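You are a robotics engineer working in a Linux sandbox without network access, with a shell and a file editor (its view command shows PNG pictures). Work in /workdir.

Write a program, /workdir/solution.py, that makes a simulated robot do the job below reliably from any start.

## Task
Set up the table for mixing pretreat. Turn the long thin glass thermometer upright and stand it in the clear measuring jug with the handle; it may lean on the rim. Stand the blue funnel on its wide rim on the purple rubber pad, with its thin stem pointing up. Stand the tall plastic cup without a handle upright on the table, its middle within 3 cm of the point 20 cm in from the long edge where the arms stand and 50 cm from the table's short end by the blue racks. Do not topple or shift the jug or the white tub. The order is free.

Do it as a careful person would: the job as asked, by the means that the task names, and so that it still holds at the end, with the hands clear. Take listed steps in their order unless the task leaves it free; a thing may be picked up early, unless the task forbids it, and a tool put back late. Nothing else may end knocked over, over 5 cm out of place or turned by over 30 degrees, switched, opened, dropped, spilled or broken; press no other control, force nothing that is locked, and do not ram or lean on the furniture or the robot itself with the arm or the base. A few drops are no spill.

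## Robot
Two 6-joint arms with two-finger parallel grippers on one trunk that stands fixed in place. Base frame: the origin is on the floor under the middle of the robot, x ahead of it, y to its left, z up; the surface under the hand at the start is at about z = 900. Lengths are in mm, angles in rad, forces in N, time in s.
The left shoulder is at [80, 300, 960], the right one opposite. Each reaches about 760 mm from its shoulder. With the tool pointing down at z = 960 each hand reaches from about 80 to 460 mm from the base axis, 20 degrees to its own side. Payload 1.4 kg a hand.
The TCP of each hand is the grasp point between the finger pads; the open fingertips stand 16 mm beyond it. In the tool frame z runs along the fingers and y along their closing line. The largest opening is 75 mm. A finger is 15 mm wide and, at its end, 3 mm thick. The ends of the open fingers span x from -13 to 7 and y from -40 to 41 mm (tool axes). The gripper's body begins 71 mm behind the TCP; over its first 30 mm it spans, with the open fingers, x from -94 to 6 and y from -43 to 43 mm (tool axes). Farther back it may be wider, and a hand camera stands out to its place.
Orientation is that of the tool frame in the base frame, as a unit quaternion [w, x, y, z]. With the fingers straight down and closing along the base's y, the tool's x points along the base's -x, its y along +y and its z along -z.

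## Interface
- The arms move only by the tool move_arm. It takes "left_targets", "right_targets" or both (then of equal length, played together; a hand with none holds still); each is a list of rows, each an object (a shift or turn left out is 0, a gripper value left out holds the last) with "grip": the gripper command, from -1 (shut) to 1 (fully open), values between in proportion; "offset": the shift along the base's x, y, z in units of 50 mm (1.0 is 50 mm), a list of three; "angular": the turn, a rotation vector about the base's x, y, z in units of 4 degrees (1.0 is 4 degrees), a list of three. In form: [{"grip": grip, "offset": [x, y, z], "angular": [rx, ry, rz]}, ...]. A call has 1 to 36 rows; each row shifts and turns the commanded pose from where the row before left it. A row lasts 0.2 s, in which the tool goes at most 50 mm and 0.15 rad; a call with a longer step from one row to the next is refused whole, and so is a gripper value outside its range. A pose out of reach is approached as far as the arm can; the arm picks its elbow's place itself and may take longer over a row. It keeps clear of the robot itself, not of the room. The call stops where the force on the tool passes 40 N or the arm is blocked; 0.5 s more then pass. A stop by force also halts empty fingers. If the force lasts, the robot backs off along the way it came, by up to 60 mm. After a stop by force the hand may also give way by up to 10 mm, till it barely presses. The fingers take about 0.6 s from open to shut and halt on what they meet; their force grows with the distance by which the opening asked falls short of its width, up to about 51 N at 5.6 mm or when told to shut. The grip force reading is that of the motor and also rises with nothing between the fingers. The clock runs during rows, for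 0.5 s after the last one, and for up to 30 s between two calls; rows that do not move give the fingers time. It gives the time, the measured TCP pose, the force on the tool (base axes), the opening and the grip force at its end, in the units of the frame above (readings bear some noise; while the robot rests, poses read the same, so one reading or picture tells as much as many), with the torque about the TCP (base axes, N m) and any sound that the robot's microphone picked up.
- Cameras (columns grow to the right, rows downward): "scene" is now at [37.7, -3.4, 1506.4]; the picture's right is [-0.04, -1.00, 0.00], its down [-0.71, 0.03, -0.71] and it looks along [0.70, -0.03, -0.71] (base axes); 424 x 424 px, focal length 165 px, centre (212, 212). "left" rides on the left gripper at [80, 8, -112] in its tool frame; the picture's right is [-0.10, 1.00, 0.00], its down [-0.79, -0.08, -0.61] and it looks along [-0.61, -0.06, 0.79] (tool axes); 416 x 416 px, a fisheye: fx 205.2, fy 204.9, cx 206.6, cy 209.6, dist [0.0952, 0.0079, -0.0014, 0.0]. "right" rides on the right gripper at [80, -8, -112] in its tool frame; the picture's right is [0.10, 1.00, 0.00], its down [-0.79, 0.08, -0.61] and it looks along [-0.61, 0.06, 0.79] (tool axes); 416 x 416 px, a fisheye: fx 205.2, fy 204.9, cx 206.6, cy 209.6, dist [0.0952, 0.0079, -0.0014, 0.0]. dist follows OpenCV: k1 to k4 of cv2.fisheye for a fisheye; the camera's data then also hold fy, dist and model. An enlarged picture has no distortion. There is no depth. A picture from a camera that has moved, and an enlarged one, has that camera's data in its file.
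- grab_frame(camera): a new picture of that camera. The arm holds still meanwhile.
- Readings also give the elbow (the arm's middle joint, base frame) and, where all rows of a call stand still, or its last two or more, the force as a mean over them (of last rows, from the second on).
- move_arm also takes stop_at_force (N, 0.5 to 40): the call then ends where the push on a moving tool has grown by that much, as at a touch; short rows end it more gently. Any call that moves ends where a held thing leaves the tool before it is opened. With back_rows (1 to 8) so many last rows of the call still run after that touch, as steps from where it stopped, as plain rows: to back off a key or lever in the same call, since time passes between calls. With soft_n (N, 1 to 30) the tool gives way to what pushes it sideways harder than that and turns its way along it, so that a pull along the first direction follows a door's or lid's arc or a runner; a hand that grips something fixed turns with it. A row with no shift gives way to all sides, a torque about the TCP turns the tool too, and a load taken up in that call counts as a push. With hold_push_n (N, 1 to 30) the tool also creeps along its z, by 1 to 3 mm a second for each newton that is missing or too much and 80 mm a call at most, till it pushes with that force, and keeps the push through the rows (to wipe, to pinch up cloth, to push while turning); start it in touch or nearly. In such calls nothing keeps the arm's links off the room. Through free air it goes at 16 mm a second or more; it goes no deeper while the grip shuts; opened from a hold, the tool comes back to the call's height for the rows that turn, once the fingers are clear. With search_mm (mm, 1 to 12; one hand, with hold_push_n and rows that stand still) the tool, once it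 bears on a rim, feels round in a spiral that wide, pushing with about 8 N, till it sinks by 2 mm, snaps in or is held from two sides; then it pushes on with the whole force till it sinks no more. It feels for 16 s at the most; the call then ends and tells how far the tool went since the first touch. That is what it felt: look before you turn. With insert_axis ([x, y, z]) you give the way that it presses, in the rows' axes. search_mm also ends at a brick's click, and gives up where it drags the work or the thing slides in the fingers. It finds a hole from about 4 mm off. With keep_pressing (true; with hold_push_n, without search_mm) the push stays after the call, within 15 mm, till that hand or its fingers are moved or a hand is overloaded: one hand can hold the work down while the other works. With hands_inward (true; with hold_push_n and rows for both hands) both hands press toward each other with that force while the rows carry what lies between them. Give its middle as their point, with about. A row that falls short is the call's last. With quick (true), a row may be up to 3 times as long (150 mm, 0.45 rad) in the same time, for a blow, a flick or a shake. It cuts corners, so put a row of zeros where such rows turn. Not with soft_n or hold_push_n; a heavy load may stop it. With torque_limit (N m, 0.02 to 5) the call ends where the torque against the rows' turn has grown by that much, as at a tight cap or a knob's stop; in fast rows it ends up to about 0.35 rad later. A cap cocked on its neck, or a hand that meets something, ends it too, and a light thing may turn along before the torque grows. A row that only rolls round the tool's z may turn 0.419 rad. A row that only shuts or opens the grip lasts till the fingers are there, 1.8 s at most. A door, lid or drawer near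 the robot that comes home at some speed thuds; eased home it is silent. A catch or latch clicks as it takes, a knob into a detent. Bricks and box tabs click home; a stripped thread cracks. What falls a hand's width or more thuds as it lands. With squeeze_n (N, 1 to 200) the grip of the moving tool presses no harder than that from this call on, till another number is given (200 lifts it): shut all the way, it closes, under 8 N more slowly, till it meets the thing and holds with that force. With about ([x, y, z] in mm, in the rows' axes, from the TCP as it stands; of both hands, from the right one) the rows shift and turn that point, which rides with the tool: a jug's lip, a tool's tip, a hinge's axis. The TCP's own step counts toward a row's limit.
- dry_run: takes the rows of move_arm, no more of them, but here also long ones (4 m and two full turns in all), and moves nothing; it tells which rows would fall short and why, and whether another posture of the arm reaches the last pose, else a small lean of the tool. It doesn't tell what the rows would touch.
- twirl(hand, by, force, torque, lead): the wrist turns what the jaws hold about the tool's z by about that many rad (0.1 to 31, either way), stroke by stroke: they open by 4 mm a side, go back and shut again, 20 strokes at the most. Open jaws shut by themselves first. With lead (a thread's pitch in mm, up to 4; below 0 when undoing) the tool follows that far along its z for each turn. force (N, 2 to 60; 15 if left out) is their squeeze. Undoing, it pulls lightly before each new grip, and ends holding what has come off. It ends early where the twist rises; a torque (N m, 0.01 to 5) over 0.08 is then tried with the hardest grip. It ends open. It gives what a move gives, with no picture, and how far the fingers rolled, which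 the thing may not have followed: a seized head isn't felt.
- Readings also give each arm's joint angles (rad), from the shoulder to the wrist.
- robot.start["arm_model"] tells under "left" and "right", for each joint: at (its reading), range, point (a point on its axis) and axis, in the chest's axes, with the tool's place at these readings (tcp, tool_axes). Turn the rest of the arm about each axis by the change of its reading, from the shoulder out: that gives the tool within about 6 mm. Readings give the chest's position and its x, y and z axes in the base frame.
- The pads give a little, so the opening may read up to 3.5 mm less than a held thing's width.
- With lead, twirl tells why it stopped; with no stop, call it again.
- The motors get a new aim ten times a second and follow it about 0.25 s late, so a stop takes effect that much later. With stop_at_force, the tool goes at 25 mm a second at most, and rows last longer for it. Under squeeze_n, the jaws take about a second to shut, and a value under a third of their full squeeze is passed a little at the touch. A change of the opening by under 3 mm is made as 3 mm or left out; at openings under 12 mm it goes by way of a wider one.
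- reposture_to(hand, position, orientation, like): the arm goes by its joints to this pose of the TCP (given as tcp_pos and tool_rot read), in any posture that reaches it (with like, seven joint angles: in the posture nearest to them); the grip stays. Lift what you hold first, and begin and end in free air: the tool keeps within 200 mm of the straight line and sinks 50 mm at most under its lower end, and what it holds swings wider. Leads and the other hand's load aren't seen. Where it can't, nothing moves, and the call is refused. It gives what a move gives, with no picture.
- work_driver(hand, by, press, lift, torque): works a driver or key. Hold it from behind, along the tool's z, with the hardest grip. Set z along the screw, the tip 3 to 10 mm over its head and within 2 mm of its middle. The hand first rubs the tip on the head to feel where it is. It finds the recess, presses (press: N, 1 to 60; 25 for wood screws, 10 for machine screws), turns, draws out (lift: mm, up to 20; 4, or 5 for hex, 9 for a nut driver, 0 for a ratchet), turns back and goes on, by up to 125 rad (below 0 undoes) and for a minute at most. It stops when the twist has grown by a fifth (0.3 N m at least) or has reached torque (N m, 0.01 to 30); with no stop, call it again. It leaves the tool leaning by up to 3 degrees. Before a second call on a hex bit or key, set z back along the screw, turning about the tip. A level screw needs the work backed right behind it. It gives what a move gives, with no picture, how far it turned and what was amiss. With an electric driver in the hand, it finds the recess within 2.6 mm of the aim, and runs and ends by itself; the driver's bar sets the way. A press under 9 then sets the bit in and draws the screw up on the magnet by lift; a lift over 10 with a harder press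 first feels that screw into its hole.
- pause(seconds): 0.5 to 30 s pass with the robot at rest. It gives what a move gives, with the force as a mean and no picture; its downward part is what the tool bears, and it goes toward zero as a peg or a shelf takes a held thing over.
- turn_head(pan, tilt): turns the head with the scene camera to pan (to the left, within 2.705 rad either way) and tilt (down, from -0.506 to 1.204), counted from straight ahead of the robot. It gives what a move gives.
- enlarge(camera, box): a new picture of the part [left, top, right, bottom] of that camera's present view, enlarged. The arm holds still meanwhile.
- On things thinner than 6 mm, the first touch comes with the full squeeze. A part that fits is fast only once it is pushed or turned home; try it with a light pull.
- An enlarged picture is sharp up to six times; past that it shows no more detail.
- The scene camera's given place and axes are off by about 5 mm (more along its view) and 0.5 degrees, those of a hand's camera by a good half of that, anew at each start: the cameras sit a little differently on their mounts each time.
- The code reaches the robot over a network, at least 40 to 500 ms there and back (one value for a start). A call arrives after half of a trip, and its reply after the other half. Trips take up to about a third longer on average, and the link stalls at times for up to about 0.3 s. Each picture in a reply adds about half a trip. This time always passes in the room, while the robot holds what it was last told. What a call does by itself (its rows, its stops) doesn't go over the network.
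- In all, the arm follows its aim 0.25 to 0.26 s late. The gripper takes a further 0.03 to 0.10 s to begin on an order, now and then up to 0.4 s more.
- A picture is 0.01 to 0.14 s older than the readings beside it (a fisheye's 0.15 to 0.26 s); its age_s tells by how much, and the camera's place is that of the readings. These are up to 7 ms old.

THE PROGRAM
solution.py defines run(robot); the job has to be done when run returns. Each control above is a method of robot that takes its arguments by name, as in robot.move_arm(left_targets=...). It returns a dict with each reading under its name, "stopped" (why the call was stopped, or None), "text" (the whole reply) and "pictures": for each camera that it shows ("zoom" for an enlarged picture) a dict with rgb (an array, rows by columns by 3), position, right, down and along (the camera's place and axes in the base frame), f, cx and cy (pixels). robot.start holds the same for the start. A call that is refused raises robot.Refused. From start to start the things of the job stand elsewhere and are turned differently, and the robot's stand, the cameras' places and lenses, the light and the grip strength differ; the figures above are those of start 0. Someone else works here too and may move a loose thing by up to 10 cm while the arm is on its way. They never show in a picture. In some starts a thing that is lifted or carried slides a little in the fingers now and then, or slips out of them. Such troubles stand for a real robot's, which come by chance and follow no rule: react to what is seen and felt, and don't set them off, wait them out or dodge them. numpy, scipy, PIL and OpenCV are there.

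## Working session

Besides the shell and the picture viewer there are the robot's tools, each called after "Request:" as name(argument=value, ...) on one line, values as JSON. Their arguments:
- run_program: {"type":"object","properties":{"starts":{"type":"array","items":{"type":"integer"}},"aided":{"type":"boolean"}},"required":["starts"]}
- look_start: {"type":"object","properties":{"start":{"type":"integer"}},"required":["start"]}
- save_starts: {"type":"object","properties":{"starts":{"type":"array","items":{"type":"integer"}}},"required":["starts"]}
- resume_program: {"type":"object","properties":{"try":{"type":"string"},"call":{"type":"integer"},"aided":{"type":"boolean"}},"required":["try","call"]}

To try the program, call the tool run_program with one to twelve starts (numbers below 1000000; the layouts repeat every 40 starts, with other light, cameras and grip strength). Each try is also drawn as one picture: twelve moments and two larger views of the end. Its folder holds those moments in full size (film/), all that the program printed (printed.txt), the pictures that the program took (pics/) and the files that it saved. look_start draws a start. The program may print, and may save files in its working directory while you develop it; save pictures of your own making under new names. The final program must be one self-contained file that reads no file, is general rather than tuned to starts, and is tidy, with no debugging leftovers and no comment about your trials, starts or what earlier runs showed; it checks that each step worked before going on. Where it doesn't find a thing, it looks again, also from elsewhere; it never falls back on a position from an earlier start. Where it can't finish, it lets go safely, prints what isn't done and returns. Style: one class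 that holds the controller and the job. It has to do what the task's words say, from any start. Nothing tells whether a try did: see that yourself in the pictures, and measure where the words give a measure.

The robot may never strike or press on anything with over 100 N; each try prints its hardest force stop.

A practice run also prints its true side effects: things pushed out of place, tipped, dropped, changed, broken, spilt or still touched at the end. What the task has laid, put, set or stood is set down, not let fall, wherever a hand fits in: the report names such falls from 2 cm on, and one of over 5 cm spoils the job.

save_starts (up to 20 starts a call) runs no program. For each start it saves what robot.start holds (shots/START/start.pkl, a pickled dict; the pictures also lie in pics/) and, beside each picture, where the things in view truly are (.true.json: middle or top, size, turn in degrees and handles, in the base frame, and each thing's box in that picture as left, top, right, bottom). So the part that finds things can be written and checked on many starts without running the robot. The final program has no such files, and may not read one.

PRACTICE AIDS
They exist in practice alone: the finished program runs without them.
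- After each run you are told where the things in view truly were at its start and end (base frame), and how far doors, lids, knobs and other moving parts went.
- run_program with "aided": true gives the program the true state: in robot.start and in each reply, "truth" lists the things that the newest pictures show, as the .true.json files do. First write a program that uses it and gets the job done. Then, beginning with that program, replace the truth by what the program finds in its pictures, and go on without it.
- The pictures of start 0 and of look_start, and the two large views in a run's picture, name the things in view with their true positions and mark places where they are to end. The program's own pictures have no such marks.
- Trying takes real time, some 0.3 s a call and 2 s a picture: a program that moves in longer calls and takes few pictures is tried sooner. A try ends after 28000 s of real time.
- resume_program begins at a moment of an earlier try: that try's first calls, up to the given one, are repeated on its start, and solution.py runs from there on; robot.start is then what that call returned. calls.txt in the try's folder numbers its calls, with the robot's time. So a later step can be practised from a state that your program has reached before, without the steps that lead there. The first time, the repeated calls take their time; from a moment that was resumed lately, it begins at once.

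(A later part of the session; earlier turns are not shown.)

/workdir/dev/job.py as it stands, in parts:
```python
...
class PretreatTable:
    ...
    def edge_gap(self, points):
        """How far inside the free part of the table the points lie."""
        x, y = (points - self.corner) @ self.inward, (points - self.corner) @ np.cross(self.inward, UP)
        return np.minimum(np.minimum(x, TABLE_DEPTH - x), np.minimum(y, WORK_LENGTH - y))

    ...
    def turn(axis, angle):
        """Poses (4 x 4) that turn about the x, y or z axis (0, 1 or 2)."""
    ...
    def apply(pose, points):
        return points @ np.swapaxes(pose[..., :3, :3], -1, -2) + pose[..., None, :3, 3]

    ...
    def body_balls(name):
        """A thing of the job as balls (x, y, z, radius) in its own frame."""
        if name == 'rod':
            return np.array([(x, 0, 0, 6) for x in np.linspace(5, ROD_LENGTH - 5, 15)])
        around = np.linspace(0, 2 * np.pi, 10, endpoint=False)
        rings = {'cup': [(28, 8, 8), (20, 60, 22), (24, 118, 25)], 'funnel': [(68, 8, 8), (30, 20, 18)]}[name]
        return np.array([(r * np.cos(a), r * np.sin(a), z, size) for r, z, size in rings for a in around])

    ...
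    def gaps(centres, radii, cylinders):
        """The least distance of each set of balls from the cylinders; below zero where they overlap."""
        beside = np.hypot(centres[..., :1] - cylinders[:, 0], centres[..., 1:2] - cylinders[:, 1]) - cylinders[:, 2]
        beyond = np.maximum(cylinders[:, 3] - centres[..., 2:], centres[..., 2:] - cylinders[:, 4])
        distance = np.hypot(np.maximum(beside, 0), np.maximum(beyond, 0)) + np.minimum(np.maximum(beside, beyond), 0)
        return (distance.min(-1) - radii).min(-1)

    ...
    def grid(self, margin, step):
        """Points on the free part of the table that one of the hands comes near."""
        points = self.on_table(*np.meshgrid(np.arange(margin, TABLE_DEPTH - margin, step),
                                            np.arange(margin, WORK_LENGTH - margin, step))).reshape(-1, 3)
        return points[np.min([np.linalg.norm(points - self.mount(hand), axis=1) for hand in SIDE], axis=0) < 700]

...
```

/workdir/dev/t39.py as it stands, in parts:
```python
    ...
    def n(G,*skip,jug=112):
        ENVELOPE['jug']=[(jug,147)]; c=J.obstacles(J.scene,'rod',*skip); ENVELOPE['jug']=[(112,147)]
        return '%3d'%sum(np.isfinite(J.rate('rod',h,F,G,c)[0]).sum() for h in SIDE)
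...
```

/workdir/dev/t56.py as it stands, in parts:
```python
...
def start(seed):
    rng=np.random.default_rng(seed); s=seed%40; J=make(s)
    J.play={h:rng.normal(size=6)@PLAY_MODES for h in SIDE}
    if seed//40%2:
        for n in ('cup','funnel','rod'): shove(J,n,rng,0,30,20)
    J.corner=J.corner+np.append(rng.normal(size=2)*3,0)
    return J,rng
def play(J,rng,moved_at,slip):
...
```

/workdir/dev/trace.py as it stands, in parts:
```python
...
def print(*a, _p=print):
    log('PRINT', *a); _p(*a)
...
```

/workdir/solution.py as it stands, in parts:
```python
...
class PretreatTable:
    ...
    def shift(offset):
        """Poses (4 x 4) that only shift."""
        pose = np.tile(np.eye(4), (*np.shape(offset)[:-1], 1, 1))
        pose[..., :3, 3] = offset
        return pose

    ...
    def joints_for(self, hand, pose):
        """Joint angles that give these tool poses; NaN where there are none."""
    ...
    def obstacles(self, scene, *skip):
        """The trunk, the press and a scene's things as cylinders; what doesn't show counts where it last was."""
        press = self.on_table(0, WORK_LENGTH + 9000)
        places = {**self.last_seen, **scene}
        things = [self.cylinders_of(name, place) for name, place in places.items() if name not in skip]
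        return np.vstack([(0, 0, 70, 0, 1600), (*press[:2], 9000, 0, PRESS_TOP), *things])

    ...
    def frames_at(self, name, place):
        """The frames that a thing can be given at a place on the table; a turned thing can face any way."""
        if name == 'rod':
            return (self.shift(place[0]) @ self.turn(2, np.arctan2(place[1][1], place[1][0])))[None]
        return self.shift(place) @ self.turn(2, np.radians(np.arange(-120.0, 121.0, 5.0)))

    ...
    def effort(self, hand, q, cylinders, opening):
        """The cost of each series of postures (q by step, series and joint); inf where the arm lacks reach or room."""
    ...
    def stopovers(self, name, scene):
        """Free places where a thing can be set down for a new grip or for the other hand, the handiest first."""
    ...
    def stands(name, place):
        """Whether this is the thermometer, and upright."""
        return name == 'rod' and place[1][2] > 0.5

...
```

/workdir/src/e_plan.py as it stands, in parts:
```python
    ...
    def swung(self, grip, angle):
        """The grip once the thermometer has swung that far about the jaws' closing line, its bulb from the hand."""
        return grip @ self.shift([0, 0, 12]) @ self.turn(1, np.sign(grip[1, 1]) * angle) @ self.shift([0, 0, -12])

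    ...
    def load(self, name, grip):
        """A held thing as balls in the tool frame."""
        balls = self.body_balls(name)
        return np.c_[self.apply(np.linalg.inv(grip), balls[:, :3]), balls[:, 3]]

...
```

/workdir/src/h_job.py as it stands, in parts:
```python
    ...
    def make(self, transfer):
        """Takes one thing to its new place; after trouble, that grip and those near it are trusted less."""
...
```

```bash
cd /workdir && cat dev/t56.py; cat dev/build.sh; cat src/d_kin.py; nproc
```

```text
exec(open('dev/t42.py').read().split("def one")[0])
import itertools, copy
PretreatTable.low_path_=PretreatTable.low_path
def quick(self,hand,a,b,cyl,load):
    if np.isnan([a,b]).any(): return None
    p=self.free_path(hand,a,b,cyl,10,load)
    return p if p is not None else self.low_path_(hand,a,b,cyl,load)
PretreatTable.low_path=quick
def free(J,n,p,margin):
    h=J.handle; J.handle=J.true_handle; r=J.room_for(n,p,J.scene); J.handle=h; return r>margin
def shove(J,n,rng,lo,hi,margin=8):
    for _ in range(60):
        d=rng.uniform(lo,hi)*J.heading(rng.uniform(0,2*np.pi)); p=J.scene[n]
        q=(p[0]+d,J.heading(np.arctan2(p[1][1],p[1][0])+rng.normal()*0.1)) if n=='rod' else np.append((p+d)[:2],900)
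        if free(J,n,q,margin): J.scene[n]=q; return True
def start(seed):
    rng=np.random.default_rng(seed); s=seed%40; J=make(s)
    J.play={h:rng.normal(size=6)@PLAY_MODES for h in SIDE}
    if seed//40%2:
        for n in ('cup','funnel','rod'): shove(J,n,rng,0,30,20)
    J.corner=J.corner+np.append(rng.normal(size=2)*3,0)
    return J,rng
def play(J,rng,moved_at,slip):
    o=[]; names=('cup','funnel','rod'); sweeps=dict.fromkeys(M.FAR,16); count=dict.fromkeys(names,12)
    for k in range(45):
        if not names: return o,True
        sw=J.next_sweep([n for n in names if sweeps.get(n)]); m=sw or J.choose(tuple(n for n in names if count[n]>0))
        if m is None: o.append('STUCK'); return o,False
        n=m['name']
        if k==moved_at and shove(J,n,rng,40,100): o.append('MOVED-'+n[0]); J.mistrust[n,m['hand']][m.get('number',0)]+=1.5*(not sw); continue
        if sw:
            sweeps[n]-=1
            for slant,overlap in itertools.product(np.radians(np.arange(-9,20,3)),range(14,46,2)):
                poses,place=J.sweep_poses(n,sw['hand'],sw['side'],slant,overlap)
                if np.allclose(poses,sw['poses']): J.scene[n]=place; break
            o.append('sw'+n[0]); continue
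        count[n]-=1
        if 'raked' in m:
            n=m['raked']; _,(r,)=J.rate_rakes(n,m['hand'],m['grip'][None]); J.scene[n]=r[2]; o.append('RAKE'+n[0]); continue
        if rng.uniform()<slip:
            p=J.carry_path(m,J.scene); F=(J.tool_pose(m['hand'],p)@np.linalg.inv(m['grip']))[rng.integers(len(p))]
            if n=='rod':
                way=J.heading(np.arctan2(F[1,0],F[0,0])+rng.normal()*0.3); mid=F[:3,3]+150*F[:3,0]+rng.normal(size=3)*30; q=(np.append(mid[:2],905)-150*way,way)
            else: q=np.append(F[:2,3]+rng.normal(size=2)*10,900)
            if free(J,n,q,0):
                J.scene[n]=q; J.mistrust[n,m['hand']][m['number']]+=1.5; o.append('SLIP-'+n[0]); names=names if n in names else (*names,n); continue
        dest=J.destination(n,J.scene); final=dest is not None and np.allclose(np.hstack(dest),np.hstack(m['place']))
        o.append(n[0]+m['hand'][0]+('' if final else '*')); J.scene[n]=m['place']; J.laid[n].append(m['place'])
        if n=='rod' and final and rng.uniform()<0.6: J.scene[n]=(m['place'][0],np.array([0.6,0,0.8]))
        names=tuple(x for x in names if x!=n)+(() if final else (n,))
    o.append('LONG'); return o,False
def one(seed):
    J,rng=start(seed); t0=time.time()
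    o,ok=play(J,rng,int(rng.integers(5)),0.15)
    if not ok: pickle.dump(J.__dict__,open('dev/stuck/%d.pkl'%seed,'wb'))
    return '%d %s %.0fs '%(seed,'ok' if ok else 'FAIL',time.time()-t0)+' '.join(o)
if __name__=='__main__':
    with Pool(2) as p:
        for r in p.imap_unordered(one,range(int(sys.argv[1]),int(sys.argv[2])) if len(sys.argv)==3 else list(map(int,sys.argv[1:]))): print(r,flush=True)
cd /workdir; cat src/a_head.py src/b_optics.py src/c_find.py src/d_kin.py src/e_plan.py src/f_move.py src/g_look.py src/h_job.py > dev/job.py; cat dev/job.py "$@" > solution.py; python3 -m py_compile solution.py
    # ------------------------------------------------------------------ poses and kinematics

    @staticmethod
    def turn(axis, angle):
        """Poses (4 x 4) that turn about the x, y or z axis (0, 1 or 2)."""
        pose = np.tile(np.eye(4), (*np.shape(angle), 1, 1))
        i, j = (axis + 1) % 3, (axis + 2) % 3
        pose[..., i, i] = pose[..., j, j] = np.cos(angle)
        pose[..., j, i] = np.sin(angle)
        pose[..., i, j] = -pose[..., j, i]
        return pose

    @staticmethod
    def shift(offset):
        """Poses (4 x 4) that only shift."""
        pose = np.tile(np.eye(4), (*np.shape(offset)[:-1], 1, 1))
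        pose[..., :3, 3] = offset
        return pose

    @staticmethod
    def apply(pose, points):
        return points @ np.swapaxes(pose[..., :3, :3], -1, -2) + pose[..., None, :3, 3]

    @staticmethod
    def mount(hand):
        """Where the arm's first axis meets the height of its shoulder."""
        return np.array([60.0, 300.0 * SIDE[hand], 960.0])

    @staticmethod
    def home(hand):
        return HOME * [SIDE[hand], 1, 1, 1, 1, 1]

    def bearing(self, hand, points):
        offset = points - self.mount(hand)
        return np.arctan2(offset[..., 1], offset[..., 0])

    def remoteness(self, point):
        """How far the point is from the first axis of the nearer arm, and which arm that is."""
        return min((np.hypot(*(point - self.mount(hand))[:2]), hand) for hand in SIDE)

    def links(self, hand, q):
        """The poses of elbow, forearm's end, wrist centre and tool for these joint angles."""
        shoulder = self.shift(self.mount(hand)) @ self.turn(2, q[..., 0]) @ self.shift([20, 0, 0])
        elbow = shoulder @ self.turn(1, q[..., 1]) @ self.shift([0, 0, 264])
        forearm = elbow @ self.turn(1, q[..., 2]) @ self.shift([-60, 0, 245])
        wrist = forearm @ self.turn(1, q[..., 3]) @ self.shift([0, 0, 74])
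        tool = wrist @ self.turn(0, q[..., 4]) @ self.turn(2, q[..., 5]) @ self.shift(WRIST_TO_TCP)
        return elbow, forearm, wrist, tool

    def tool_pose(self, hand, q):
        return self.links(hand, q)[-1]

    def joints_for(self, hand, pose):
        """Joint angles that give these tool poses; NaN where there are none."""
        wrist = pose[..., :3, 3] - pose[..., :3, :3] @ WRIST_TO_TCP
        base = self.bearing(hand, wrist)
        local = self.turn(2, -base) @ pose
        pitch = (np.arctan2(local[..., 0, 2], local[..., 2, 2]) + np.pi / 4) % (2 * np.pi) - np.pi / 4
        wrist = wrist - self.mount(hand)
        out = np.hypot(wrist[..., 0], wrist[..., 1]) - 20 - 74 * np.sin(pitch)
        up = wrist[..., 2] - 74 * np.cos(pitch)
        forearm = np.hypot(60, 245)
        bend = np.arccos(np.clip((out ** 2 + up ** 2 - 264 ** 2 - forearm ** 2) / (2 * 264 * forearm), -1, 1))
        shoulder = np.arctan2(out, up) - np.arctan2(forearm * np.sin(bend), 264 + forearm * np.cos(bend))
        elbow = bend + np.arctan2(60, 245)
        q = np.stack([base, shoulder, elbow, pitch - shoulder - elbow, -np.arcsin(np.clip(local[..., 1, 2], -1, 1)),
                      np.arctan2(local[..., 1, 0], local[..., 1, 1])], -1)
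        readings = q - self.play[hand]
        allowed = ((readings >= JOINT_LOW) & (readings <= JOINT_HIGH)).all(-1) & (bend > 0)
        return np.where(allowed[..., None], q, np.nan)

    @staticmethod
    def strain(q):
        """A cost for each joint that rises as it comes near a limit."""
        return 3 * np.maximum(1 - np.minimum(q - JOINT_LOW, JOINT_HIGH - q) / JOINT_RESERVE, 0) ** 1.5

    def drawn_back(self, hand, pose, up, back):
        """The pose raised, and drawn back toward the arm's own axis."""
        return self.shift(up * UP - back * self.heading(self.bearing(hand, pose[..., :3, 3]))) @ pose

    # ------------------------------------------------------------------ keeping clear

    def cylinders_of(self, name, place):
        """A thing as upright cylinders (x, y, radius, bottom, top); a leaning thermometer overhangs to any side."""
        if name == 'pad':
            return np.array([(*(place[0] + k * place[1])[:2], 54, 0, place[0][2]) for k in (-42, 0, 42)])
        if self.stands(name, place):
            tiers = (105, 0), (115 + 35 * np.hypot(*place[1][:2]), TABLE_Z + 200)
            return np.array([(*place[0][:2], radius, bottom, TABLE_Z + ROD_LENGTH + 5) for radius, bottom in tiers])
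        if name == 'rod':
            return np.array([(*(place[0] + k * place[1])[:2], 14, 0, TABLE_Z + 13) for k in np.linspace(8, 292, 11)])
        if name == 'jug' and self.handle is not None:
            return np.array([(*(place + k * way)[:2], radius, 0, place[2] + 147)
                             for k, radius in JUG_PARTS for way in self.handle])
        return np.array([(*place[:2], radius, 0, place[2] + top) for radius, top in ENVELOPE[name]])

    def obstacles(self, scene, *skip):
        """The trunk, the press and a scene's things as cylinders; what doesn't show counts where it last was."""
        press = self.on_table(0, WORK_LENGTH + 9000)
        places = {**self.last_seen, **scene}
        things = [self.cylinders_of(name, place) for name, place in places.items() if name not in skip]
        return np.vstack([(0, 0, 70, 0, 1600), (*press[:2], 9000, 0, PRESS_TOP), *things])

    @staticmethod
    def body_balls(name):
        """A thing of the job as balls (x, y, z, radius) in its own frame."""
        if name == 'rod':
            return np.array([(x, 0, 0, 6) for x in np.linspace(5, ROD_LENGTH - 5, 15)])
        around = np.linspace(0, 2 * np.pi, 10, endpoint=False)
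        rings = {'cup': [(28, 8, 8), (20, 60, 22), (24, 118, 25)], 'funnel': [(68, 8, 8), (30, 20, 18)]}[name]
        return np.array([(r * np.cos(a), r * np.sin(a), z, size) for r, z, size in rings for a in around])

    @staticmethod
    def gaps(centres, radii, cylinders):
        """The least distance of each set of balls from the cylinders; below zero where they overlap."""
        beside = np.hypot(centres[..., :1] - cylinders[:, 0], centres[..., 1:2] - cylinders[:, 1]) - cylinders[:, 2]
        beyond = np.maximum(cylinders[:, 3] - centres[..., 2:], centres[..., 2:] - cylinders[:, 4])
        distance = np.hypot(np.maximum(beside, 0), np.maximum(beyond, 0)) + np.minimum(np.maximum(beside, beyond), 0)
        return (distance.min(-1) - radii).min(-1)

    def clearance(self, hand, q, cylinders, opening, load=None):
        """The least gap that arm, hand and load (balls in the tool frame) leave to the things and the table."""
        elbow, forearm, wrist, tool = self.links(hand, q)
        fingers = FINGER_BALLS + [0, opening / 2, 0, 0]
        balls = np.vstack([fingers, fingers * [1, -1, 1, 1], HAND_BALLS] + ([] if load is None else [load]))
        arm = [elbow + (forearm - elbow) * k for k in (0, 0.25, 0.5, 0.75, 1)] + [(forearm + wrist) / 2]
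        centres = np.concatenate([self.apply(tool, balls[:, :3]), np.stack(arm, -3)[..., :3, 3]], -2)
        radii = np.append(balls[:, 3], [ARM_RADIUS] * len(arm))
        over_table = centres[..., 2] - radii - TABLE_Z + 5
        over_table[..., [0, 1, len(fingers), len(fingers) + 1]] += 30
        over_table[..., 2 * len(fingers) + len(HAND_BALLS):len(balls)] += 15
        return np.minimum(self.gaps(centres, radii, cylinders), over_table.min(-1))

    def clearest(self, hand, paths, cylinders, opening, load=None):
        """The first of these paths (arrays of joint angles) that keeps well clear, else the best clear one, or None."""
        best, best_gap = None, -8.0
        for path in paths:
            if not np.isnan(path).any():
                gaps = self.clearance(hand, path, cylinders, opening, load)
                moves = np.diff(self.tool_pose(hand, path)[:, :3, 3], axis=0)
                travel = np.append(0, np.linalg.norm(moves, axis=1).cumsum())
                needed = np.minimum(np.minimum(gaps[0] + 0.1 * travel, gaps[-1] + 0.1 * (travel[-1] - travel)) - 4, 22)
                if (gaps >= needed).all():
                    return path
                if gaps.min() > 4 and (gaps - needed).min() > best_gap:
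                    best, best_gap = path, (gaps - needed).min()
        return best

    @staticmethod
    def through(stops, step):
        """Points at most about one step apart on the straight lines through the stops."""
        legs = [np.linspace(a, b, int(np.nan_to_num(np.abs((b - a) / step).max())) + 2)[1:]
                for a, b in zip(stops, stops[1:])]
        return np.vstack([stops[0], *legs])

    def free_path(self, hand, start, end, cylinders, opening, load=None):
        """Joint angles from start to end, by way of higher poses where the direct way isn't clear."""
        def escapes(q):
            pose = self.tool_pose(hand, q)
            ways = [self.joints_for(hand, self.drawn_back(hand, pose, up, back))
                    for up, back in ((50, 20), (100, 50), (30, 90), (170, 90), (100, 0))]
            return [[]] + [[way] for way in ways if not np.isnan(way[0])]

        def length(stops):
            return (np.abs(np.diff(stops, axis=0)) * JOINT_SWAY).sum() + 0.2 * len(stops)

        high = [np.array([base, *shape, *wrist]) for base in (start[0], end[0], start[0] + 0.5, start[0] - 0.5)
                for shape in (HOME[1:4], LOOKOUT, (0.3, 0.6, 1.2), (0.2, 0.9, 0.6))
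                for wrist in (start[4:], end[4:])]
        middles = [[]] + [[q] for q in high] + [[q, np.append(end[0], q[1:])] for q in high[:8]]
        options = [[start, *a, *b, *c, end] for a, b, c in itertools.product(escapes(start), middles, escapes(end))]
        options.sort(key=length)
        return self.clearest(hand, (self.through(stops, 0.04) for stops in options), cylinders, opening, load)

    def low_path(self, hand, start, end, cylinders, load):
        """Joint angles from start to end that keep the load low and well over the table, in case it slips; or None."""
        def risk(q):
            middle = self.apply(self.tool_pose(hand, q), load[:, :3]).mean(-2)
            height = middle[..., 2] - TABLE_Z
            overhang = np.maximum(80 + height / 2 - self.edge_gap(middle), 0)
            tight = np.maximum(55 - self.clearance(hand, q, cylinders, 10, load), 0)
            return 0.3 + (height / 100) ** 2 + (overhang / 30) ** 2 + (tight / 8) ** 2 + self.strain(q).sum(-1)

        def toil(bends):
            """The path's squared steps, weighed by their risk, and how that sum changes with each bend."""
            q = guess + tents @ bends.reshape(-1, 6)
            risks, moves = risk(q + 1e-4 * np.eye(7, 6, -1)[:, None]), np.diff(q, axis=0) * JOINT_SWAY
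            weights, squares = risks[0, 1:] + risks[0, :-1], (moves ** 2).sum(1)
            slopes = ((risks[1:] - risks[0]).T[1:-1] / 1e-4 * (squares[1:] + squares[:-1])[:, None]
                      - 2 * JOINT_SWAY * np.diff(weights[:, None] * moves, axis=0))
            return weights @ squares, (tents[1:-1].T @ slopes).ravel()

        if np.isnan([start, end]).any():
            return None
        plain = self.free_path(hand, start, end, cylinders, 10, load)
        guess = self.through([start, end], 0.04) if plain is None else plain
        tents = np.maximum(1 - np.abs(np.linspace(0, 12, len(guess))[:, None] - np.arange(1, 12)), 0)
        fit = minimize(toil, np.zeros(6 * tents.shape[1]), jac=True, method='L-BFGS-B', options={'maxiter': 100})
        low, high = JOINT_LOW + self.play[hand], JOINT_HIGH + self.play[hand]
        bent = self.through(np.clip(guess + tents @ fit.x.reshape(-1, 6), low, high), 0.04)
        return self.clearest(hand, [path for path in (bent, plain) if path is not None], cylinders, 10, load)

    def level_path(self, hand, start, end, cylinders, load):
        """Joint angles between two poses that differ by a turn about the vertical: as low and short as is clear."""
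        a, b = start[:3, 3], end[:3, 3]
        turned = end[:3, :3] @ start[:3, :3].T
        twist = np.arctan2(turned[1, 0], turned[0, 0]) - self.bearing(hand, b) + self.bearing(hand, a)
        roll = self.joints_for(hand, start)[5] - self.joints_for(hand, end)[5]
        twist = (twist - roll + np.pi) % (2 * np.pi) - np.pi + roll

        def path(up, via):
            level = max(a[2], b[2]) + up
            over_a, over_b = (self.drawn_back(hand, pose, level - pose[2, 3], 0.5 * (level - pose[2, 3]))[:3, 3]
                              for pose in (start, end))
            middle = [] if via is None else [(*via[:2], level, twist / 2)]
            stops = np.array([(*a, 0), (*over_a, 0), *middle, (*over_b, twist), (*b, twist)])
            track = self.through(stops, np.array([15, 15, 15, 0.06]))
            angles = self.bearing(hand, track[:, :3]) - self.bearing(hand, a) + track[:, 3]
            return self.joints_for(hand, self.shift(track[:, :3]) @ self.turn(2, angles) @ self.shift(-a) @ start)

        vias = sorted(self.grid(70, 50), key=lambda p: np.linalg.norm((p - a)[:2]) + np.linalg.norm((p - b)[:2]))
        paths = (path(up, via) for up in (0, 13, 25, 50, 80, 125, 150) for via in [None, *vias[:50]])
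        return self.clearest(hand, paths, cylinders, 10, load)

    def grid(self, margin, step):
        """Points on the free part of the table that one of the hands comes near."""
        points = self.on_table(*np.meshgrid(np.arange(margin, TABLE_DEPTH - margin, step),
                                            np.arange(margin, WORK_LENGTH - margin, step))).reshape(-1, 3)
        return points[np.min([np.linalg.norm(points - self.mount(hand), axis=1) for hand in SIDE], axis=0) < 700]

2
```

```bash
cd /workdir && export OMP_NUM_THREADS=1 && cp solution.py /tmp/keep_solution.py && sh dev/build.sh && cp clean_058.py solution.py && cat > dev/t59.py <<'EOF'
exec(open('dev/t56.py').read().split("def one(seed)")[0])
def setup(seed):
    J,rng=start(seed); got=[]
    choose=J.choose
    class Done(Exception): pass
    def spy(names):
        t=choose(names)
        if t and 'raked' not in t and J.stands(t['name'],t['place']): got.append(t); raise Done
        return t
    J.choose=spy
    try: play(J,rng,99,0)
    except Done: pass
    del J.choose
    return J,(got[0] if got else None)
def one(seed):
    J,t=setup(seed)
    if t is None: return '%d none'%seed
    pickle.dump((J.__dict__,t),open('/tmp/sw_%d.pkl'%seed,'wb'))
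    h,g=t['hand'],t['grip']; cyl=J.obstacles(J.scene,'rod'); shares=np.linspace(1,0,7); o=[]
    places=list(J.stopovers('rod',J.scene))
    for s in (20,45,70,95):
        sw=np.radians(s); slope=min(sw,np.radians(30)); n=[0,0,0,0]
        heights=J.shift(np.outer(30+shares*g[0,3]*np.sin(slope),[0,0,1]))
        for place in [J.scene['rod']]+places:
            fr=J.frames_at('rod',place); q=J.joints_for(h,heights@fr@J.swung(g,shares*(sw-slope)))
            if not np.isnan(q).any():
                n[0]+=1; e=J.effort(h,q[:,None],cyl,10)[0]; n[1]+=np.isfinite(e); n[2]+=e<8
        o.append('%d:%s'%(s,n[:3]))
    return '%d %s at%d t%d places %d | '%(seed,h[0],g[0,3],np.degrees(np.arctan2(-g[2,2],g[0,2])),len(places))+' '.join(o)
if __name__=='__main__':
    with Pool(2) as p:
        for r in p.imap(one,range(int(sys.argv[1]),int(sys.argv[2]))): print(r.replace('np.int64',''),flush=True)
EOF
python3 dev/t59.py 0 40
```

```text
0 r at226 t74 places 192 | 20:[8, (8), (8)] 45:[0, 0, 0] 70:[2, (2), (2)] 95:[2, (1), (1)]
1 r at230 t90 places 100 | 20:[0, 0, 0] 45:[0, 0, 0] 70:[2, (2), (2)] 95:[2, (0), (0)]
2 r at257 t103 places 191 | 20:[6, (4), (4)] 45:[3, (2), (2)] 70:[9, (5), (5)] 95:[4, (2), (2)]
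3 l at255 t90 places 283 | 20:[0, 0, 0] 45:[0, 0, 0] 70:[1, (1), (1)] 95:[2, (2), (2)]
4 r at205 t90 places 174 | 20:[1, (1), (1)] 45:[1, (1), (1)] 70:[1, (1), (0)] 95:[1, (0), (0)]
5 r at205 t90 places 164 | 20:[0, 0, 0] 45:[0, 0, 0] 70:[1, (1), (1)] 95:[1, (0), (0)]
6 r at201 t74 places 91 | 20:[0, 0, 0] 45:[0, 0, 0] 70:[0, 0, 0] 95:[0, 0, 0]
7 r at232 t103 places 200 | 20:[1, (1), (1)] 45:[1, (1), (1)] 70:[4, (4), (4)] 95:[2, (2), (2)]
8 l at201 t74 places 248 | 20:[2, (2), (2)] 45:[0, 0, 0] 70:[1, (1), (1)] 95:[1, (1), (1)]
9 r at232 t103 places 217 | 20:[1, (0), (0)] 45:[2, (1), (1)] 70:[6, (3), (3)] 95:[5, (3), (3)]
10 r at230 t90 places 77 | 20:[0, 0, 0] 45:[0, 0, 0] 70:[2, (2), (2)] 95:[2, (0), (0)]
11 r at207 t103 places 320 | 20:[2, (2), (2)] 45:[3, (3), (3)] 70:[11, (8), (8)] 95:[8, (5), (5)]
12 r at205 t90 places 266 | 20:[0, 0, 0] 45:[0, 0, 0] 70:[2, (2), (2)] 95:[2, (0), (0)]
13 r at207 t103 places 310 | 20:[2, (1), (1)] 45:[3, (2), (2)] 70:[10, (5), (5)] 95:[5, (2), (2)]
14 r at257 t103 places 231 | 20:[3, (3), (3)] 45:[1, (1), (1)] 70:[2, (2), (2)] 95:[1, (1), (1)]
15 r at255 t90 places 260 | 20:[13, (13), (13)] 45:[3, (3), (3)] 70:[14, (14), (14)] 95:[12, (12), (12)]
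16 r at232 t103 places 134 | 20:[1, (0), (0)] 45:[2, (1), (1)] 70:[6, (5), (5)] 95:[3, (3), (3)]
17 r at205 t90 places 138 | 20:[9, (9), (9)] 45:[2, (2), (2)] 70:[3, (3), (3)] 95:[2, (2), (2)]
18 r at205 t90 places 256 | 20:[1, (1), (1)] 45:[2, (2), (2)] 70:[3, (3), (3)] 95:[3, (0), (0)]
19 r at205 t90 places 75 | 20:[0, 0, 0] 45:[0, 0, 0] 70:[0, 0, 0] 95:[0, 0, 0]
20 r at205 t90 places 229 | 20:[1, (1), (1)] 45:[0, 0, 0] 70:[1, (1), (1)] 95:[2, (1), (1)]
21 l at201 t74 places 271 | 20:[1, (1), (1)] 45:[0, 0, 0] 70:[0, 0, 0] 95:[1, (1), (1)]
22 r at205 t90 places 108 | 20:[0, 0, 0] 45:[0, 0, 0] 70:[3, (3), (3)] 95:[3, (0), (0)]
23 r at205 t90 places 225 | 20:[8, (8), (8)] 45:[5, (5), (5)] 70:[9, (9), (9)] 95:[10, (8), (8)]
24 r at205 t90 places 65 | 20:[0, 0, 0] 45:[0, 0, 0] 70:[1, (1), (1)] 95:[1, (1), (1)]
25 r at205 t90 places 126 | 20:[6, (6), (6)] 45:[2, (2), (2)] 70:[3, (3), (3)] 95:[3, (3), (3)]
26 r at232 t103 places 130 | 20:[1, (1), (1)] 45:[1, (1), (1)] 70:[5, (3), (3)] 95:[3, (2), (2)]
27 l at205 t90 places 245 | 20:[1, (1), (1)] 45:[1, (1), (1)] 70:[2, (2), (2)] 95:[2, (1), (1)]
28 r at205 t90 places 124 | 20:[0, 0, 0] 45:[0, 0, 0] 70:[2, (2), (2)] 95:[2, (2), (2)]
29 r at207 t103 places 66 | 20:[0, 0, 0] 45:[0, 0, 0] 70:[3, (0), (0)] 95:[1, (0), (0)]
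30 r at232 t103 places 91 | 20:[0, 0, 0] 45:[0, 0, 0] 70:[2, (1), (0)] 95:[2, (2), (2)]
31 r at230 t90 places 287 | 20:[0, 0, 0] 45:[1, (1), (1)] 70:[6, (4), (4)] 95:[6, (2), (2)]
32 r at257 t103 places 221 | 20:[3, (3), (3)] 45:[2, (2), (2)] 70:[8, (6), (6)] 95:[5, (2), (2)]
33 r at207 t103 places 78 | 20:[4, (4), (4)] 45:[3, (3), (3)] 70:[3, (3), (3)] 95:[2, (1), (1)]
34 r at230 t90 places 127 | 20:[4, (4), (4)] 45:[1, (1), (1)] 70:[3, (3), (3)] 95:[3, (3), (3)]
35 r at207 t103 places 291 | 20:[3, (3), (3)] 45:[4, (4), (4)] 70:[9, (8), (8)] 95:[4, (4), (4)]
36 r at205 t90 places 178 | 20:[3, (3), (3)] 45:[3, (3), (3)] 70:[4, (3), (3)] 95:[4, (0), (0)]
37 r at207 t103 places 100 | 20:[0, 0, 0] 45:[0, 0, 0] 70:[2, (0), (0)] 95:[2, (0), (0)]
38 r at205 t90 places 172 | 20:[15, (15), (15)] 45:[5, (5), (4)] 70:[6, (6), (6)] 95:[4, (4), (3)]
39 l at201 t74 places 220 | 20:[0, 0, 0] 45:[0, 0, 0] 70:[0, 0, 0] 95:[0, 0, 0]
```

```bash
cd /workdir && export OMP_NUM_THREADS=1 && cat > dev/t60.py <<'EOF'
exec(open('dev/t56.py').read().split("def one(seed)")[0])
def get(seed):
    J=make(seed%40); d,t=pickle.load(open('/tmp/sw_%d.pkl'%seed,'rb')); J.__dict__.update(d); return J,t
def one(seed):
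    J,t=get(seed)
    h,g=t['hand'],t['grip']; cyl=J.obstacles(J.scene,'rod'); o=[]
    places=[J.scene['rod']]+list(J.stopovers('rod',J.scene))
    frames=np.concatenate([J.frames_at('rod',p) for p in places])
    al=np.arccos(-g[0,2])
    for s in (20,45,70,95):
        sw=np.radians(s); r=[]
        for slope in np.radians([5,20,35,50]):
            rest=sw-slope
            if al-rest<np.radians(38): r.append('-'); continue
            gf=J.swung(g,rest)
            heights=J.shift(np.outer([0,30+g[0,3]*np.sin(slope)],[0,0,1]))
            q=J.joints_for(h,heights[:,None]@frames@gf)
            e=J.effort(h,q,cyl,36); r.append('%d/%d'%(np.isfinite(e).sum(),(e<8).sum()))
        o.append('%d:%s'%(s,' '.join(r)))
    return '%d %s at%d a%d | '%(seed,h[0],g[0,3],np.degrees(al))+' | '.join(o)
if __name__=='__main__':
    with Pool(2) as p:
        for r in p.imap(one,range(int(sys.argv[1]),int(sys.argv[2]))): print(r.replace('np.int64',''),flush=True)
EOF
python3 dev/t60.py 0 40
```

```text
0 r at226 a105 | 20:14/14 8/8 3/3 6/6 | 45:7/7 5/5 0/0 0/0 | 70:0/0 6/6 3/3 0/0 | 95:- - 0/0 1/1
1 r at230 a90 | 20:0/0 0/0 0/0 0/0 | 45:0/0 0/0 0/0 0/0 | 70:- 0/0 0/0 0/0 | 95:- - - 0/0
2 r at257 a77 | 20:7/7 4/4 0/0 0/0 | 45:- 0/0 0/0 0/0 | 70:- - 0/0 0/0 | 95:- - - -
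3 l at255 a90 | 20:7/7 0/0 0/0 0/0 | 45:0/0 2/2 0/0 0/0 | 70:- 0/0 0/0 0/0 | 95:- - - 0/0
4 r at205 a90 | 20:4/3 1/1 0/0 0/0 | 45:0/0 2/2 0/0 0/0 | 70:- 0/0 0/0 0/0 | 95:- - - 0/0
5 r at205 a90 | 20:4/4 0/0 0/0 0/0 | 45:0/0 2/2 0/0 0/0 | 70:- 0/0 1/1 0/0 | 95:- - - 0/0
6 r at201 a105 | 20:0/0 0/0 0/0 0/0 | 45:0/0 0/0 0/0 0/0 | 70:0/0 0/0 0/0 0/0 | 95:- - 0/0 0/0
7 r at232 a77 | 20:5/5 1/1 0/0 0/0 | 45:- 0/0 0/0 0/0 | 70:- - 0/0 0/0 | 95:- - - -
8 l at201 a105 | 20:7/7 2/2 2/2 9/9 | 45:10/10 3/3 0/0 0/0 | 70:0/0 8/8 2/2 0/0 | 95:- - 0/0 2/2
9 r at232 a77 | 20:7/7 0/0 0/0 0/0 | 45:- 0/0 0/0 0/0 | 70:- - 0/0 0/0 | 95:- - - -
10 r at230 a90 | 20:0/0 0/0 0/0 0/0 | 45:0/0 0/0 0/0 0/0 | 70:- 0/0 0/0 0/0 | 95:- - - 0/0
11 r at207 a77 | 20:17/17 1/1 0/0 0/0 | 45:- 0/0 1/1 0/0 | 70:- - 0/0 1/1 | 95:- - - -
12 r at205 a90 | 20:3/3 0/0 0/0 0/0 | 45:0/0 2/2 0/0 0/0 | 70:- 0/0 0/0 0/0 | 95:- - - 0/0
13 r at207 a77 | 20:7/7 0/0 0/0 0/0 | 45:- 0/0 0/0 0/0 | 70:- - 0/0 0/0 | 95:- - - -
14 r at257 a77 | 20:3/3 3/3 0/0 0/0 | 45:- 0/0 1/1 0/0 | 70:- - 0/0 0/0 | 95:- - - -
15 r at255 a90 | 20:36/36 13/13 0/0 0/0 | 45:0/0 23/23 0/0 0/0 | 70:- 0/0 12/11 0/0 | 95:- - - 0/0
16 r at232 a77 | 20:6/6 0/0 0/0 0/0 | 45:- 0/0 0/0 0/0 | 70:- - 0/0 0/0 | 95:- - - -
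17 r at205 a90 | 20:21/21 9/9 0/0 0/0 | 45:0/0 11/11 1/1 0/0 | 70:- 0/0 0/0 0/0 | 95:- - - 0/0
18 r at205 a90 | 20:7/7 1/1 0/0 0/0 | 45:0/0 3/3 2/2 0/0 | 70:- 0/0 0/0 1/1 | 95:- - - 0/0
19 r at205 a90 | 20:0/0 0/0 0/0 0/0 | 45:0/0 0/0 0/0 0/0 | 70:- 0/0 0/0 0/0 | 95:- - - 0/0
20 r at205 a90 | 20:9/9 1/1 0/0 0/0 | 45:0/0 6/6 0/0 0/0 | 70:- 0/0 0/0 0/0 | 95:- - - 0/0
21 l at201 a105 | 20:6/6 1/1 2/2 7/7 | 45:10/10 1/1 0/0 0/0 | 70:0/0 7/6 2/1 0/0 | 95:- - 0/0 1/1
22 r at205 a90 | 20:1/1 0/0 0/0 0/0 | 45:0/0 1/1 0/0 0/0 | 70:- 0/0 1/1 0/0 | 95:- - - 0/0
23 r at205 a90 | 20:19/19 8/8 0/0 0/0 | 45:0/0 13/13 0/0 0/0 | 70:- 0/0 11/11 0/0 | 95:- - - 0/0
24 r at205 a90 | 20:5/5 0/0 0/0 0/0 | 45:0/0 3/3 0/0 0/0 | 70:- 0/0 2/2 0/0 | 95:- - - 0/0
25 r at205 a90 | 20:11/11 6/6 0/0 0/0 | 45:0/0 7/7 0/0 0/0 | 70:- 0/0 6/6 0/0 | 95:- - - 0/0
26 r at232 a77 | 20:5/5 1/1 0/0 0/0 | 45:- 0/0 0/0 0/0 | 70:- - 0/0 0/0 | 95:- - - -
27 l at205 a90 | 20:3/3 1/1 0/0 0/0 | 45:0/0 2/2 0/0 0/0 | 70:- 0/0 0/0 0/0 | 95:- - - 0/0
28 r at205 a90 | 20:7/7 0/0 0/0 0/0 | 45:0/0 5/5 0/0 0/0 | 70:- 0/0 3/3 0/0 | 95:- - - 0/0
29 r at207 a77 | 20:0/0 0/0 0/0 0/0 | 45:- 0/0 0/0 0/0 | 70:- - 0/0 0/0 | 95:- - - -
30 r at232 a77 | 20:3/3 0/0 0/0 0/0 | 45:- 0/0 0/0 0/0 | 70:- - 0/0 0/0 | 95:- - - -
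31 r at230 a90 | 20:5/5 0/0 0/0 0/0 | 45:0/0 3/3 0/0 0/0 | 70:- 0/0 2/2 0/0 | 95:- - - 0/0
32 r at257 a77 | 20:9/9 2/2 0/0 0/0 | 45:- 0/0 0/0 0/0 | 70:- - 0/0 0/0 | 95:- - - -
33 r at207 a77 | 20:7/7 4/4 0/0 0/0 | 45:- 0/0 2/2 0/0 | 70:- - 0/0 1/1 | 95:- - - -
34 r at230 a90 | 20:9/9 4/4 0/0 0/0 | 45:0/0 5/5 0/0 0/0 | 70:- 0/0 2/2 0/0 | 95:- - - 0/0
35 r at207 a77 | 20:14/14 3/3 0/0 0/0 | 45:- 0/0 2/2 0/0 | 70:- - 0/0 2/2 | 95:- - - -
36 r at205 a90 | 20:2/2 3/3 0/0 0/0 | 45:0/0 2/2 2/2 0/0 | 70:- 0/0 0/0 0/0 | 95:- - - 0/0
37 r at207 a77 | 20:2/2 0/0 0/0 0/0 | 45:- 0/0 0/0 0/0 | 70:- - 0/0 0/0 | 95:- - - -
38 r at205 a90 | 20:13/13 15/15 0/0 0/0 | 45:0/0 11/11 1/1 0/0 | 70:- 0/0 7/6 0/0 | 95:- - - 0/0
39 l at201 a105 | 20:1/1 0/0 1/1 7/7 | 45:4/4 0/0 0/0 0/0 | 70:0/0 3/3 0/0 0/0 | 95:- - 0/0 0/0
```

```bash
cd /workdir && export OMP_NUM_THREADS=1 && cat > dev/t61.py <<'EOF'
exec(open('dev/t56.py').read().split("def one(seed)")[0])
def get(seed):
    J=make(seed%40); d,t=pickle.load(open('/tmp/sw_%d.pkl'%seed,'rb')); J.__dict__.update(d); return J,t
def one(seed):
    J,t=get(seed)
    h,g=t['hand'],t['grip']; cyl=J.obstacles(J.scene,'rod'); o=[]
    frames=(J.shift(J.grid(40,40)+[0,0,5])[:,None]@J.turn(2,np.arange(24)*np.pi/12)@J.shift([-200,0,0])).reshape(-1,4,4)
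    b=J.body_balls('rod'); c=J.apply(frames,b[:,:3])
    room=np.minimum(J.gaps(c,b[:,3],cyl),J.edge_gap(c).min(-1)); frames=frames[room>15]
    al=np.arccos(-g[0,2]); sh=np.linspace(1,0,5)
    for s in (20,45,70,95):
        sw=np.radians(s); r=[]
        for slope in np.radians([10,30,50,70]):
            ok=np.zeros(len(frames),bool)
            for rest in np.radians([0,15,30]):
                if rest>sw: continue
                P=J.shift(np.outer(sh*25,[0,0,1]))@J.turn(1,-slope*sh)@J.swung(g,rest+(sw-rest)*sh)
                q=J.joints_for(h,frames[None]@P[:,None])
                ok|=J.effort(h,q,cyl,36)<10
            r.append('%d'%ok.sum())
        o.append('%d:%s'%(s,' '.join(r)))
    return '%d %s at%d a%d n%d | '%(seed,h[0],g[0,3],np.degrees(al),len(frames))+' | '.join(o)
if __name__=='__main__':
    with Pool(2) as p:
        for r in p.imap(one,range(int(sys.argv[1]),int(sys.argv[2]))): print(r.replace('np.int64',''),flush=True)
EOF
time python3 dev/t61.py 0 40
```

```text
0 r at226 a105 n1498 | 20:137 41 29 18 | 45:90 0 0 7 | 70:44 33 0 0 | 95:31 41 8 0
1 r at230 a90 n807 | 20:6 0 0 0 | 45:2 0 0 0 | 70:2 5 0 0 | 95:0 0 2 0
2 r at257 a77 n1413 | 20:45 0 0 0 | 45:39 22 0 0 | 70:24 31 4 0 | 95:0 15 14 0
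3 l at255 a90 n1885 | 20:21 0 0 0 | 45:67 0 0 0 | 70:55 25 0 0 | 95:0 31 2 0
4 r at205 a90 n1317 | 20:28 0 0 0 | 45:34 8 0 0 | 70:27 23 1 0 | 95:0 15 12 0
5 r at205 a90 n1226 | 20:17 0 1 1 | 45:19 6 0 0 | 70:14 17 0 0 | 95:0 10 8 0
6 r at201 a105 n651 | 20:1 1 5 4 | 45:5 0 0 0 | 70:7 0 0 0 | 95:4 3 0 0
7 r at232 a77 n1467 | 20:15 0 0 0 | 45:19 2 0 0 | 70:11 12 0 0 | 95:0 5 5 0
8 l at201 a105 n1632 | 20:36 52 56 49 | 45:52 0 0 35 | 70:53 15 0 0 | 95:30 34 0 0
9 r at232 a77 n1426 | 20:22 0 0 0 | 45:29 4 0 0 | 70:15 17 0 0 | 95:0 7 7 0
10 r at230 a90 n621 | 20:5 0 0 0 | 45:3 0 0 0 | 70:3 3 0 0 | 95:0 0 0 0
11 r at207 a77 n1898 | 20:60 0 0 0 | 45:72 16 0 0 | 70:0 52 2 0 | 95:0 22 22 0
12 r at205 a90 n1798 | 20:3 0 0 1 | 45:20 0 0 0 | 70:17 6 0 0 | 95:0 7 1 0
13 r at207 a77 n1928 | 20:28 0 0 0 | 45:39 4 0 0 | 70:0 19 0 0 | 95:0 5 7 0
14 r at257 a77 n1645 | 20:33 0 0 0 | 45:27 10 0 0 | 70:14 15 1 0 | 95:0 7 8 0
15 r at255 a90 n1686 | 20:210 0 0 2 | 45:197 32 0 0 | 70:146 111 0 0 | 95:0 91 40 0
16 r at232 a77 n1172 | 20:15 0 0 0 | 45:19 3 0 0 | 70:10 12 0 0 | 95:0 5 4 0
17 r at205 a90 n1078 | 20:125 14 19 15 | 45:137 28 0 0 | 70:103 74 0 0 | 95:0 67 37 0
18 r at205 a90 n1618 | 20:43 0 3 3 | 45:38 19 0 0 | 70:32 31 4 0 | 95:0 16 21 0
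19 r at205 a90 n750 | 20:1 0 0 0 | 45:3 0 0 0 | 70:2 1 0 0 | 95:0 1 0 0
20 r at205 a90 n1557 | 20:45 9 17 13 | 45:59 4 0 0 | 70:50 37 0 0 | 95:0 31 12 0
21 l at201 a105 n1778 | 20:49 43 50 44 | 45:56 9 0 30 | 70:63 21 0 0 | 95:29 42 10 0
22 r at205 a90 n818 | 20:13 0 0 0 | 45:12 3 0 0 | 70:5 12 0 0 | 95:0 4 8 0
23 r at205 a90 n1564 | 20:137 12 27 20 | 45:126 40 0 0 | 70:96 94 0 0 | 95:0 69 51 0
24 r at205 a90 n672 | 20:24 0 0 0 | 45:29 0 0 0 | 70:22 19 0 0 | 95:0 15 11 0
25 r at205 a90 n1202 | 20:109 0 6 4 | 45:62 25 0 0 | 70:46 45 0 0 | 95:0 32 34 0
26 r at232 a77 n955 | 20:13 0 0 0 | 45:18 2 0 0 | 70:13 10 0 0 | 95:0 6 1 0
27 l at205 a90 n1730 | 20:20 0 0 0 | 45:34 4 0 0 | 70:27 16 1 0 | 95:0 15 6 0
28 r at205 a90 n1023 | 20:66 0 0 0 | 45:57 3 0 0 | 70:44 33 0 0 | 95:0 28 20 0
29 r at207 a77 n534 | 20:2 0 0 0 | 45:1 0 0 0 | 70:0 1 0 0 | 95:0 0 0 0
30 r at232 a77 n749 | 20:7 1 0 0 | 45:12 2 0 0 | 70:6 6 0 0 | 95:0 3 1 0
31 r at230 a90 n1821 | 20:32 0 2 3 | 45:43 7 0 0 | 70:36 29 0 0 | 95:0 21 9 0
32 r at257 a77 n1439 | 20:29 0 0 0 | 45:44 6 0 0 | 70:22 21 0 0 | 95:0 9 4 0
33 r at207 a77 n891 | 20:52 0 0 0 | 45:36 26 0 0 | 70:0 30 12 0 | 95:0 13 22 4
34 r at230 a90 n1171 | 20:53 0 0 1 | 45:36 10 0 0 | 70:24 23 0 0 | 95:0 14 10 0
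35 r at207 a77 n1895 | 20:55 0 0 0 | 45:73 22 0 0 | 70:0 50 4 0 | 95:0 24 24 1
36 r at205 a90 n1265 | 20:25 3 2 1 | 45:24 14 0 0 | 70:18 20 2 0 | 95:0 8 11 0
37 r at207 a77 n778 | 20:12 0 0 0 | 45:7 7 0 0 | 70:0 9 2 0 | 95:0 2 5 0
38 r at205 a90 n1388 | 20:148 29 13 9 | 45:94 55 0 0 | 70:61 59 3 0 | 95:0 40 39 0
39 l at201 a105 n1547 | 20:16 23 33 30 | 45:32 0 0 19 | 70:35 11 0 0 | 95:11 21 2 0
real	0m3.241s
user	0m5.780s
sys	0m0.276s
```

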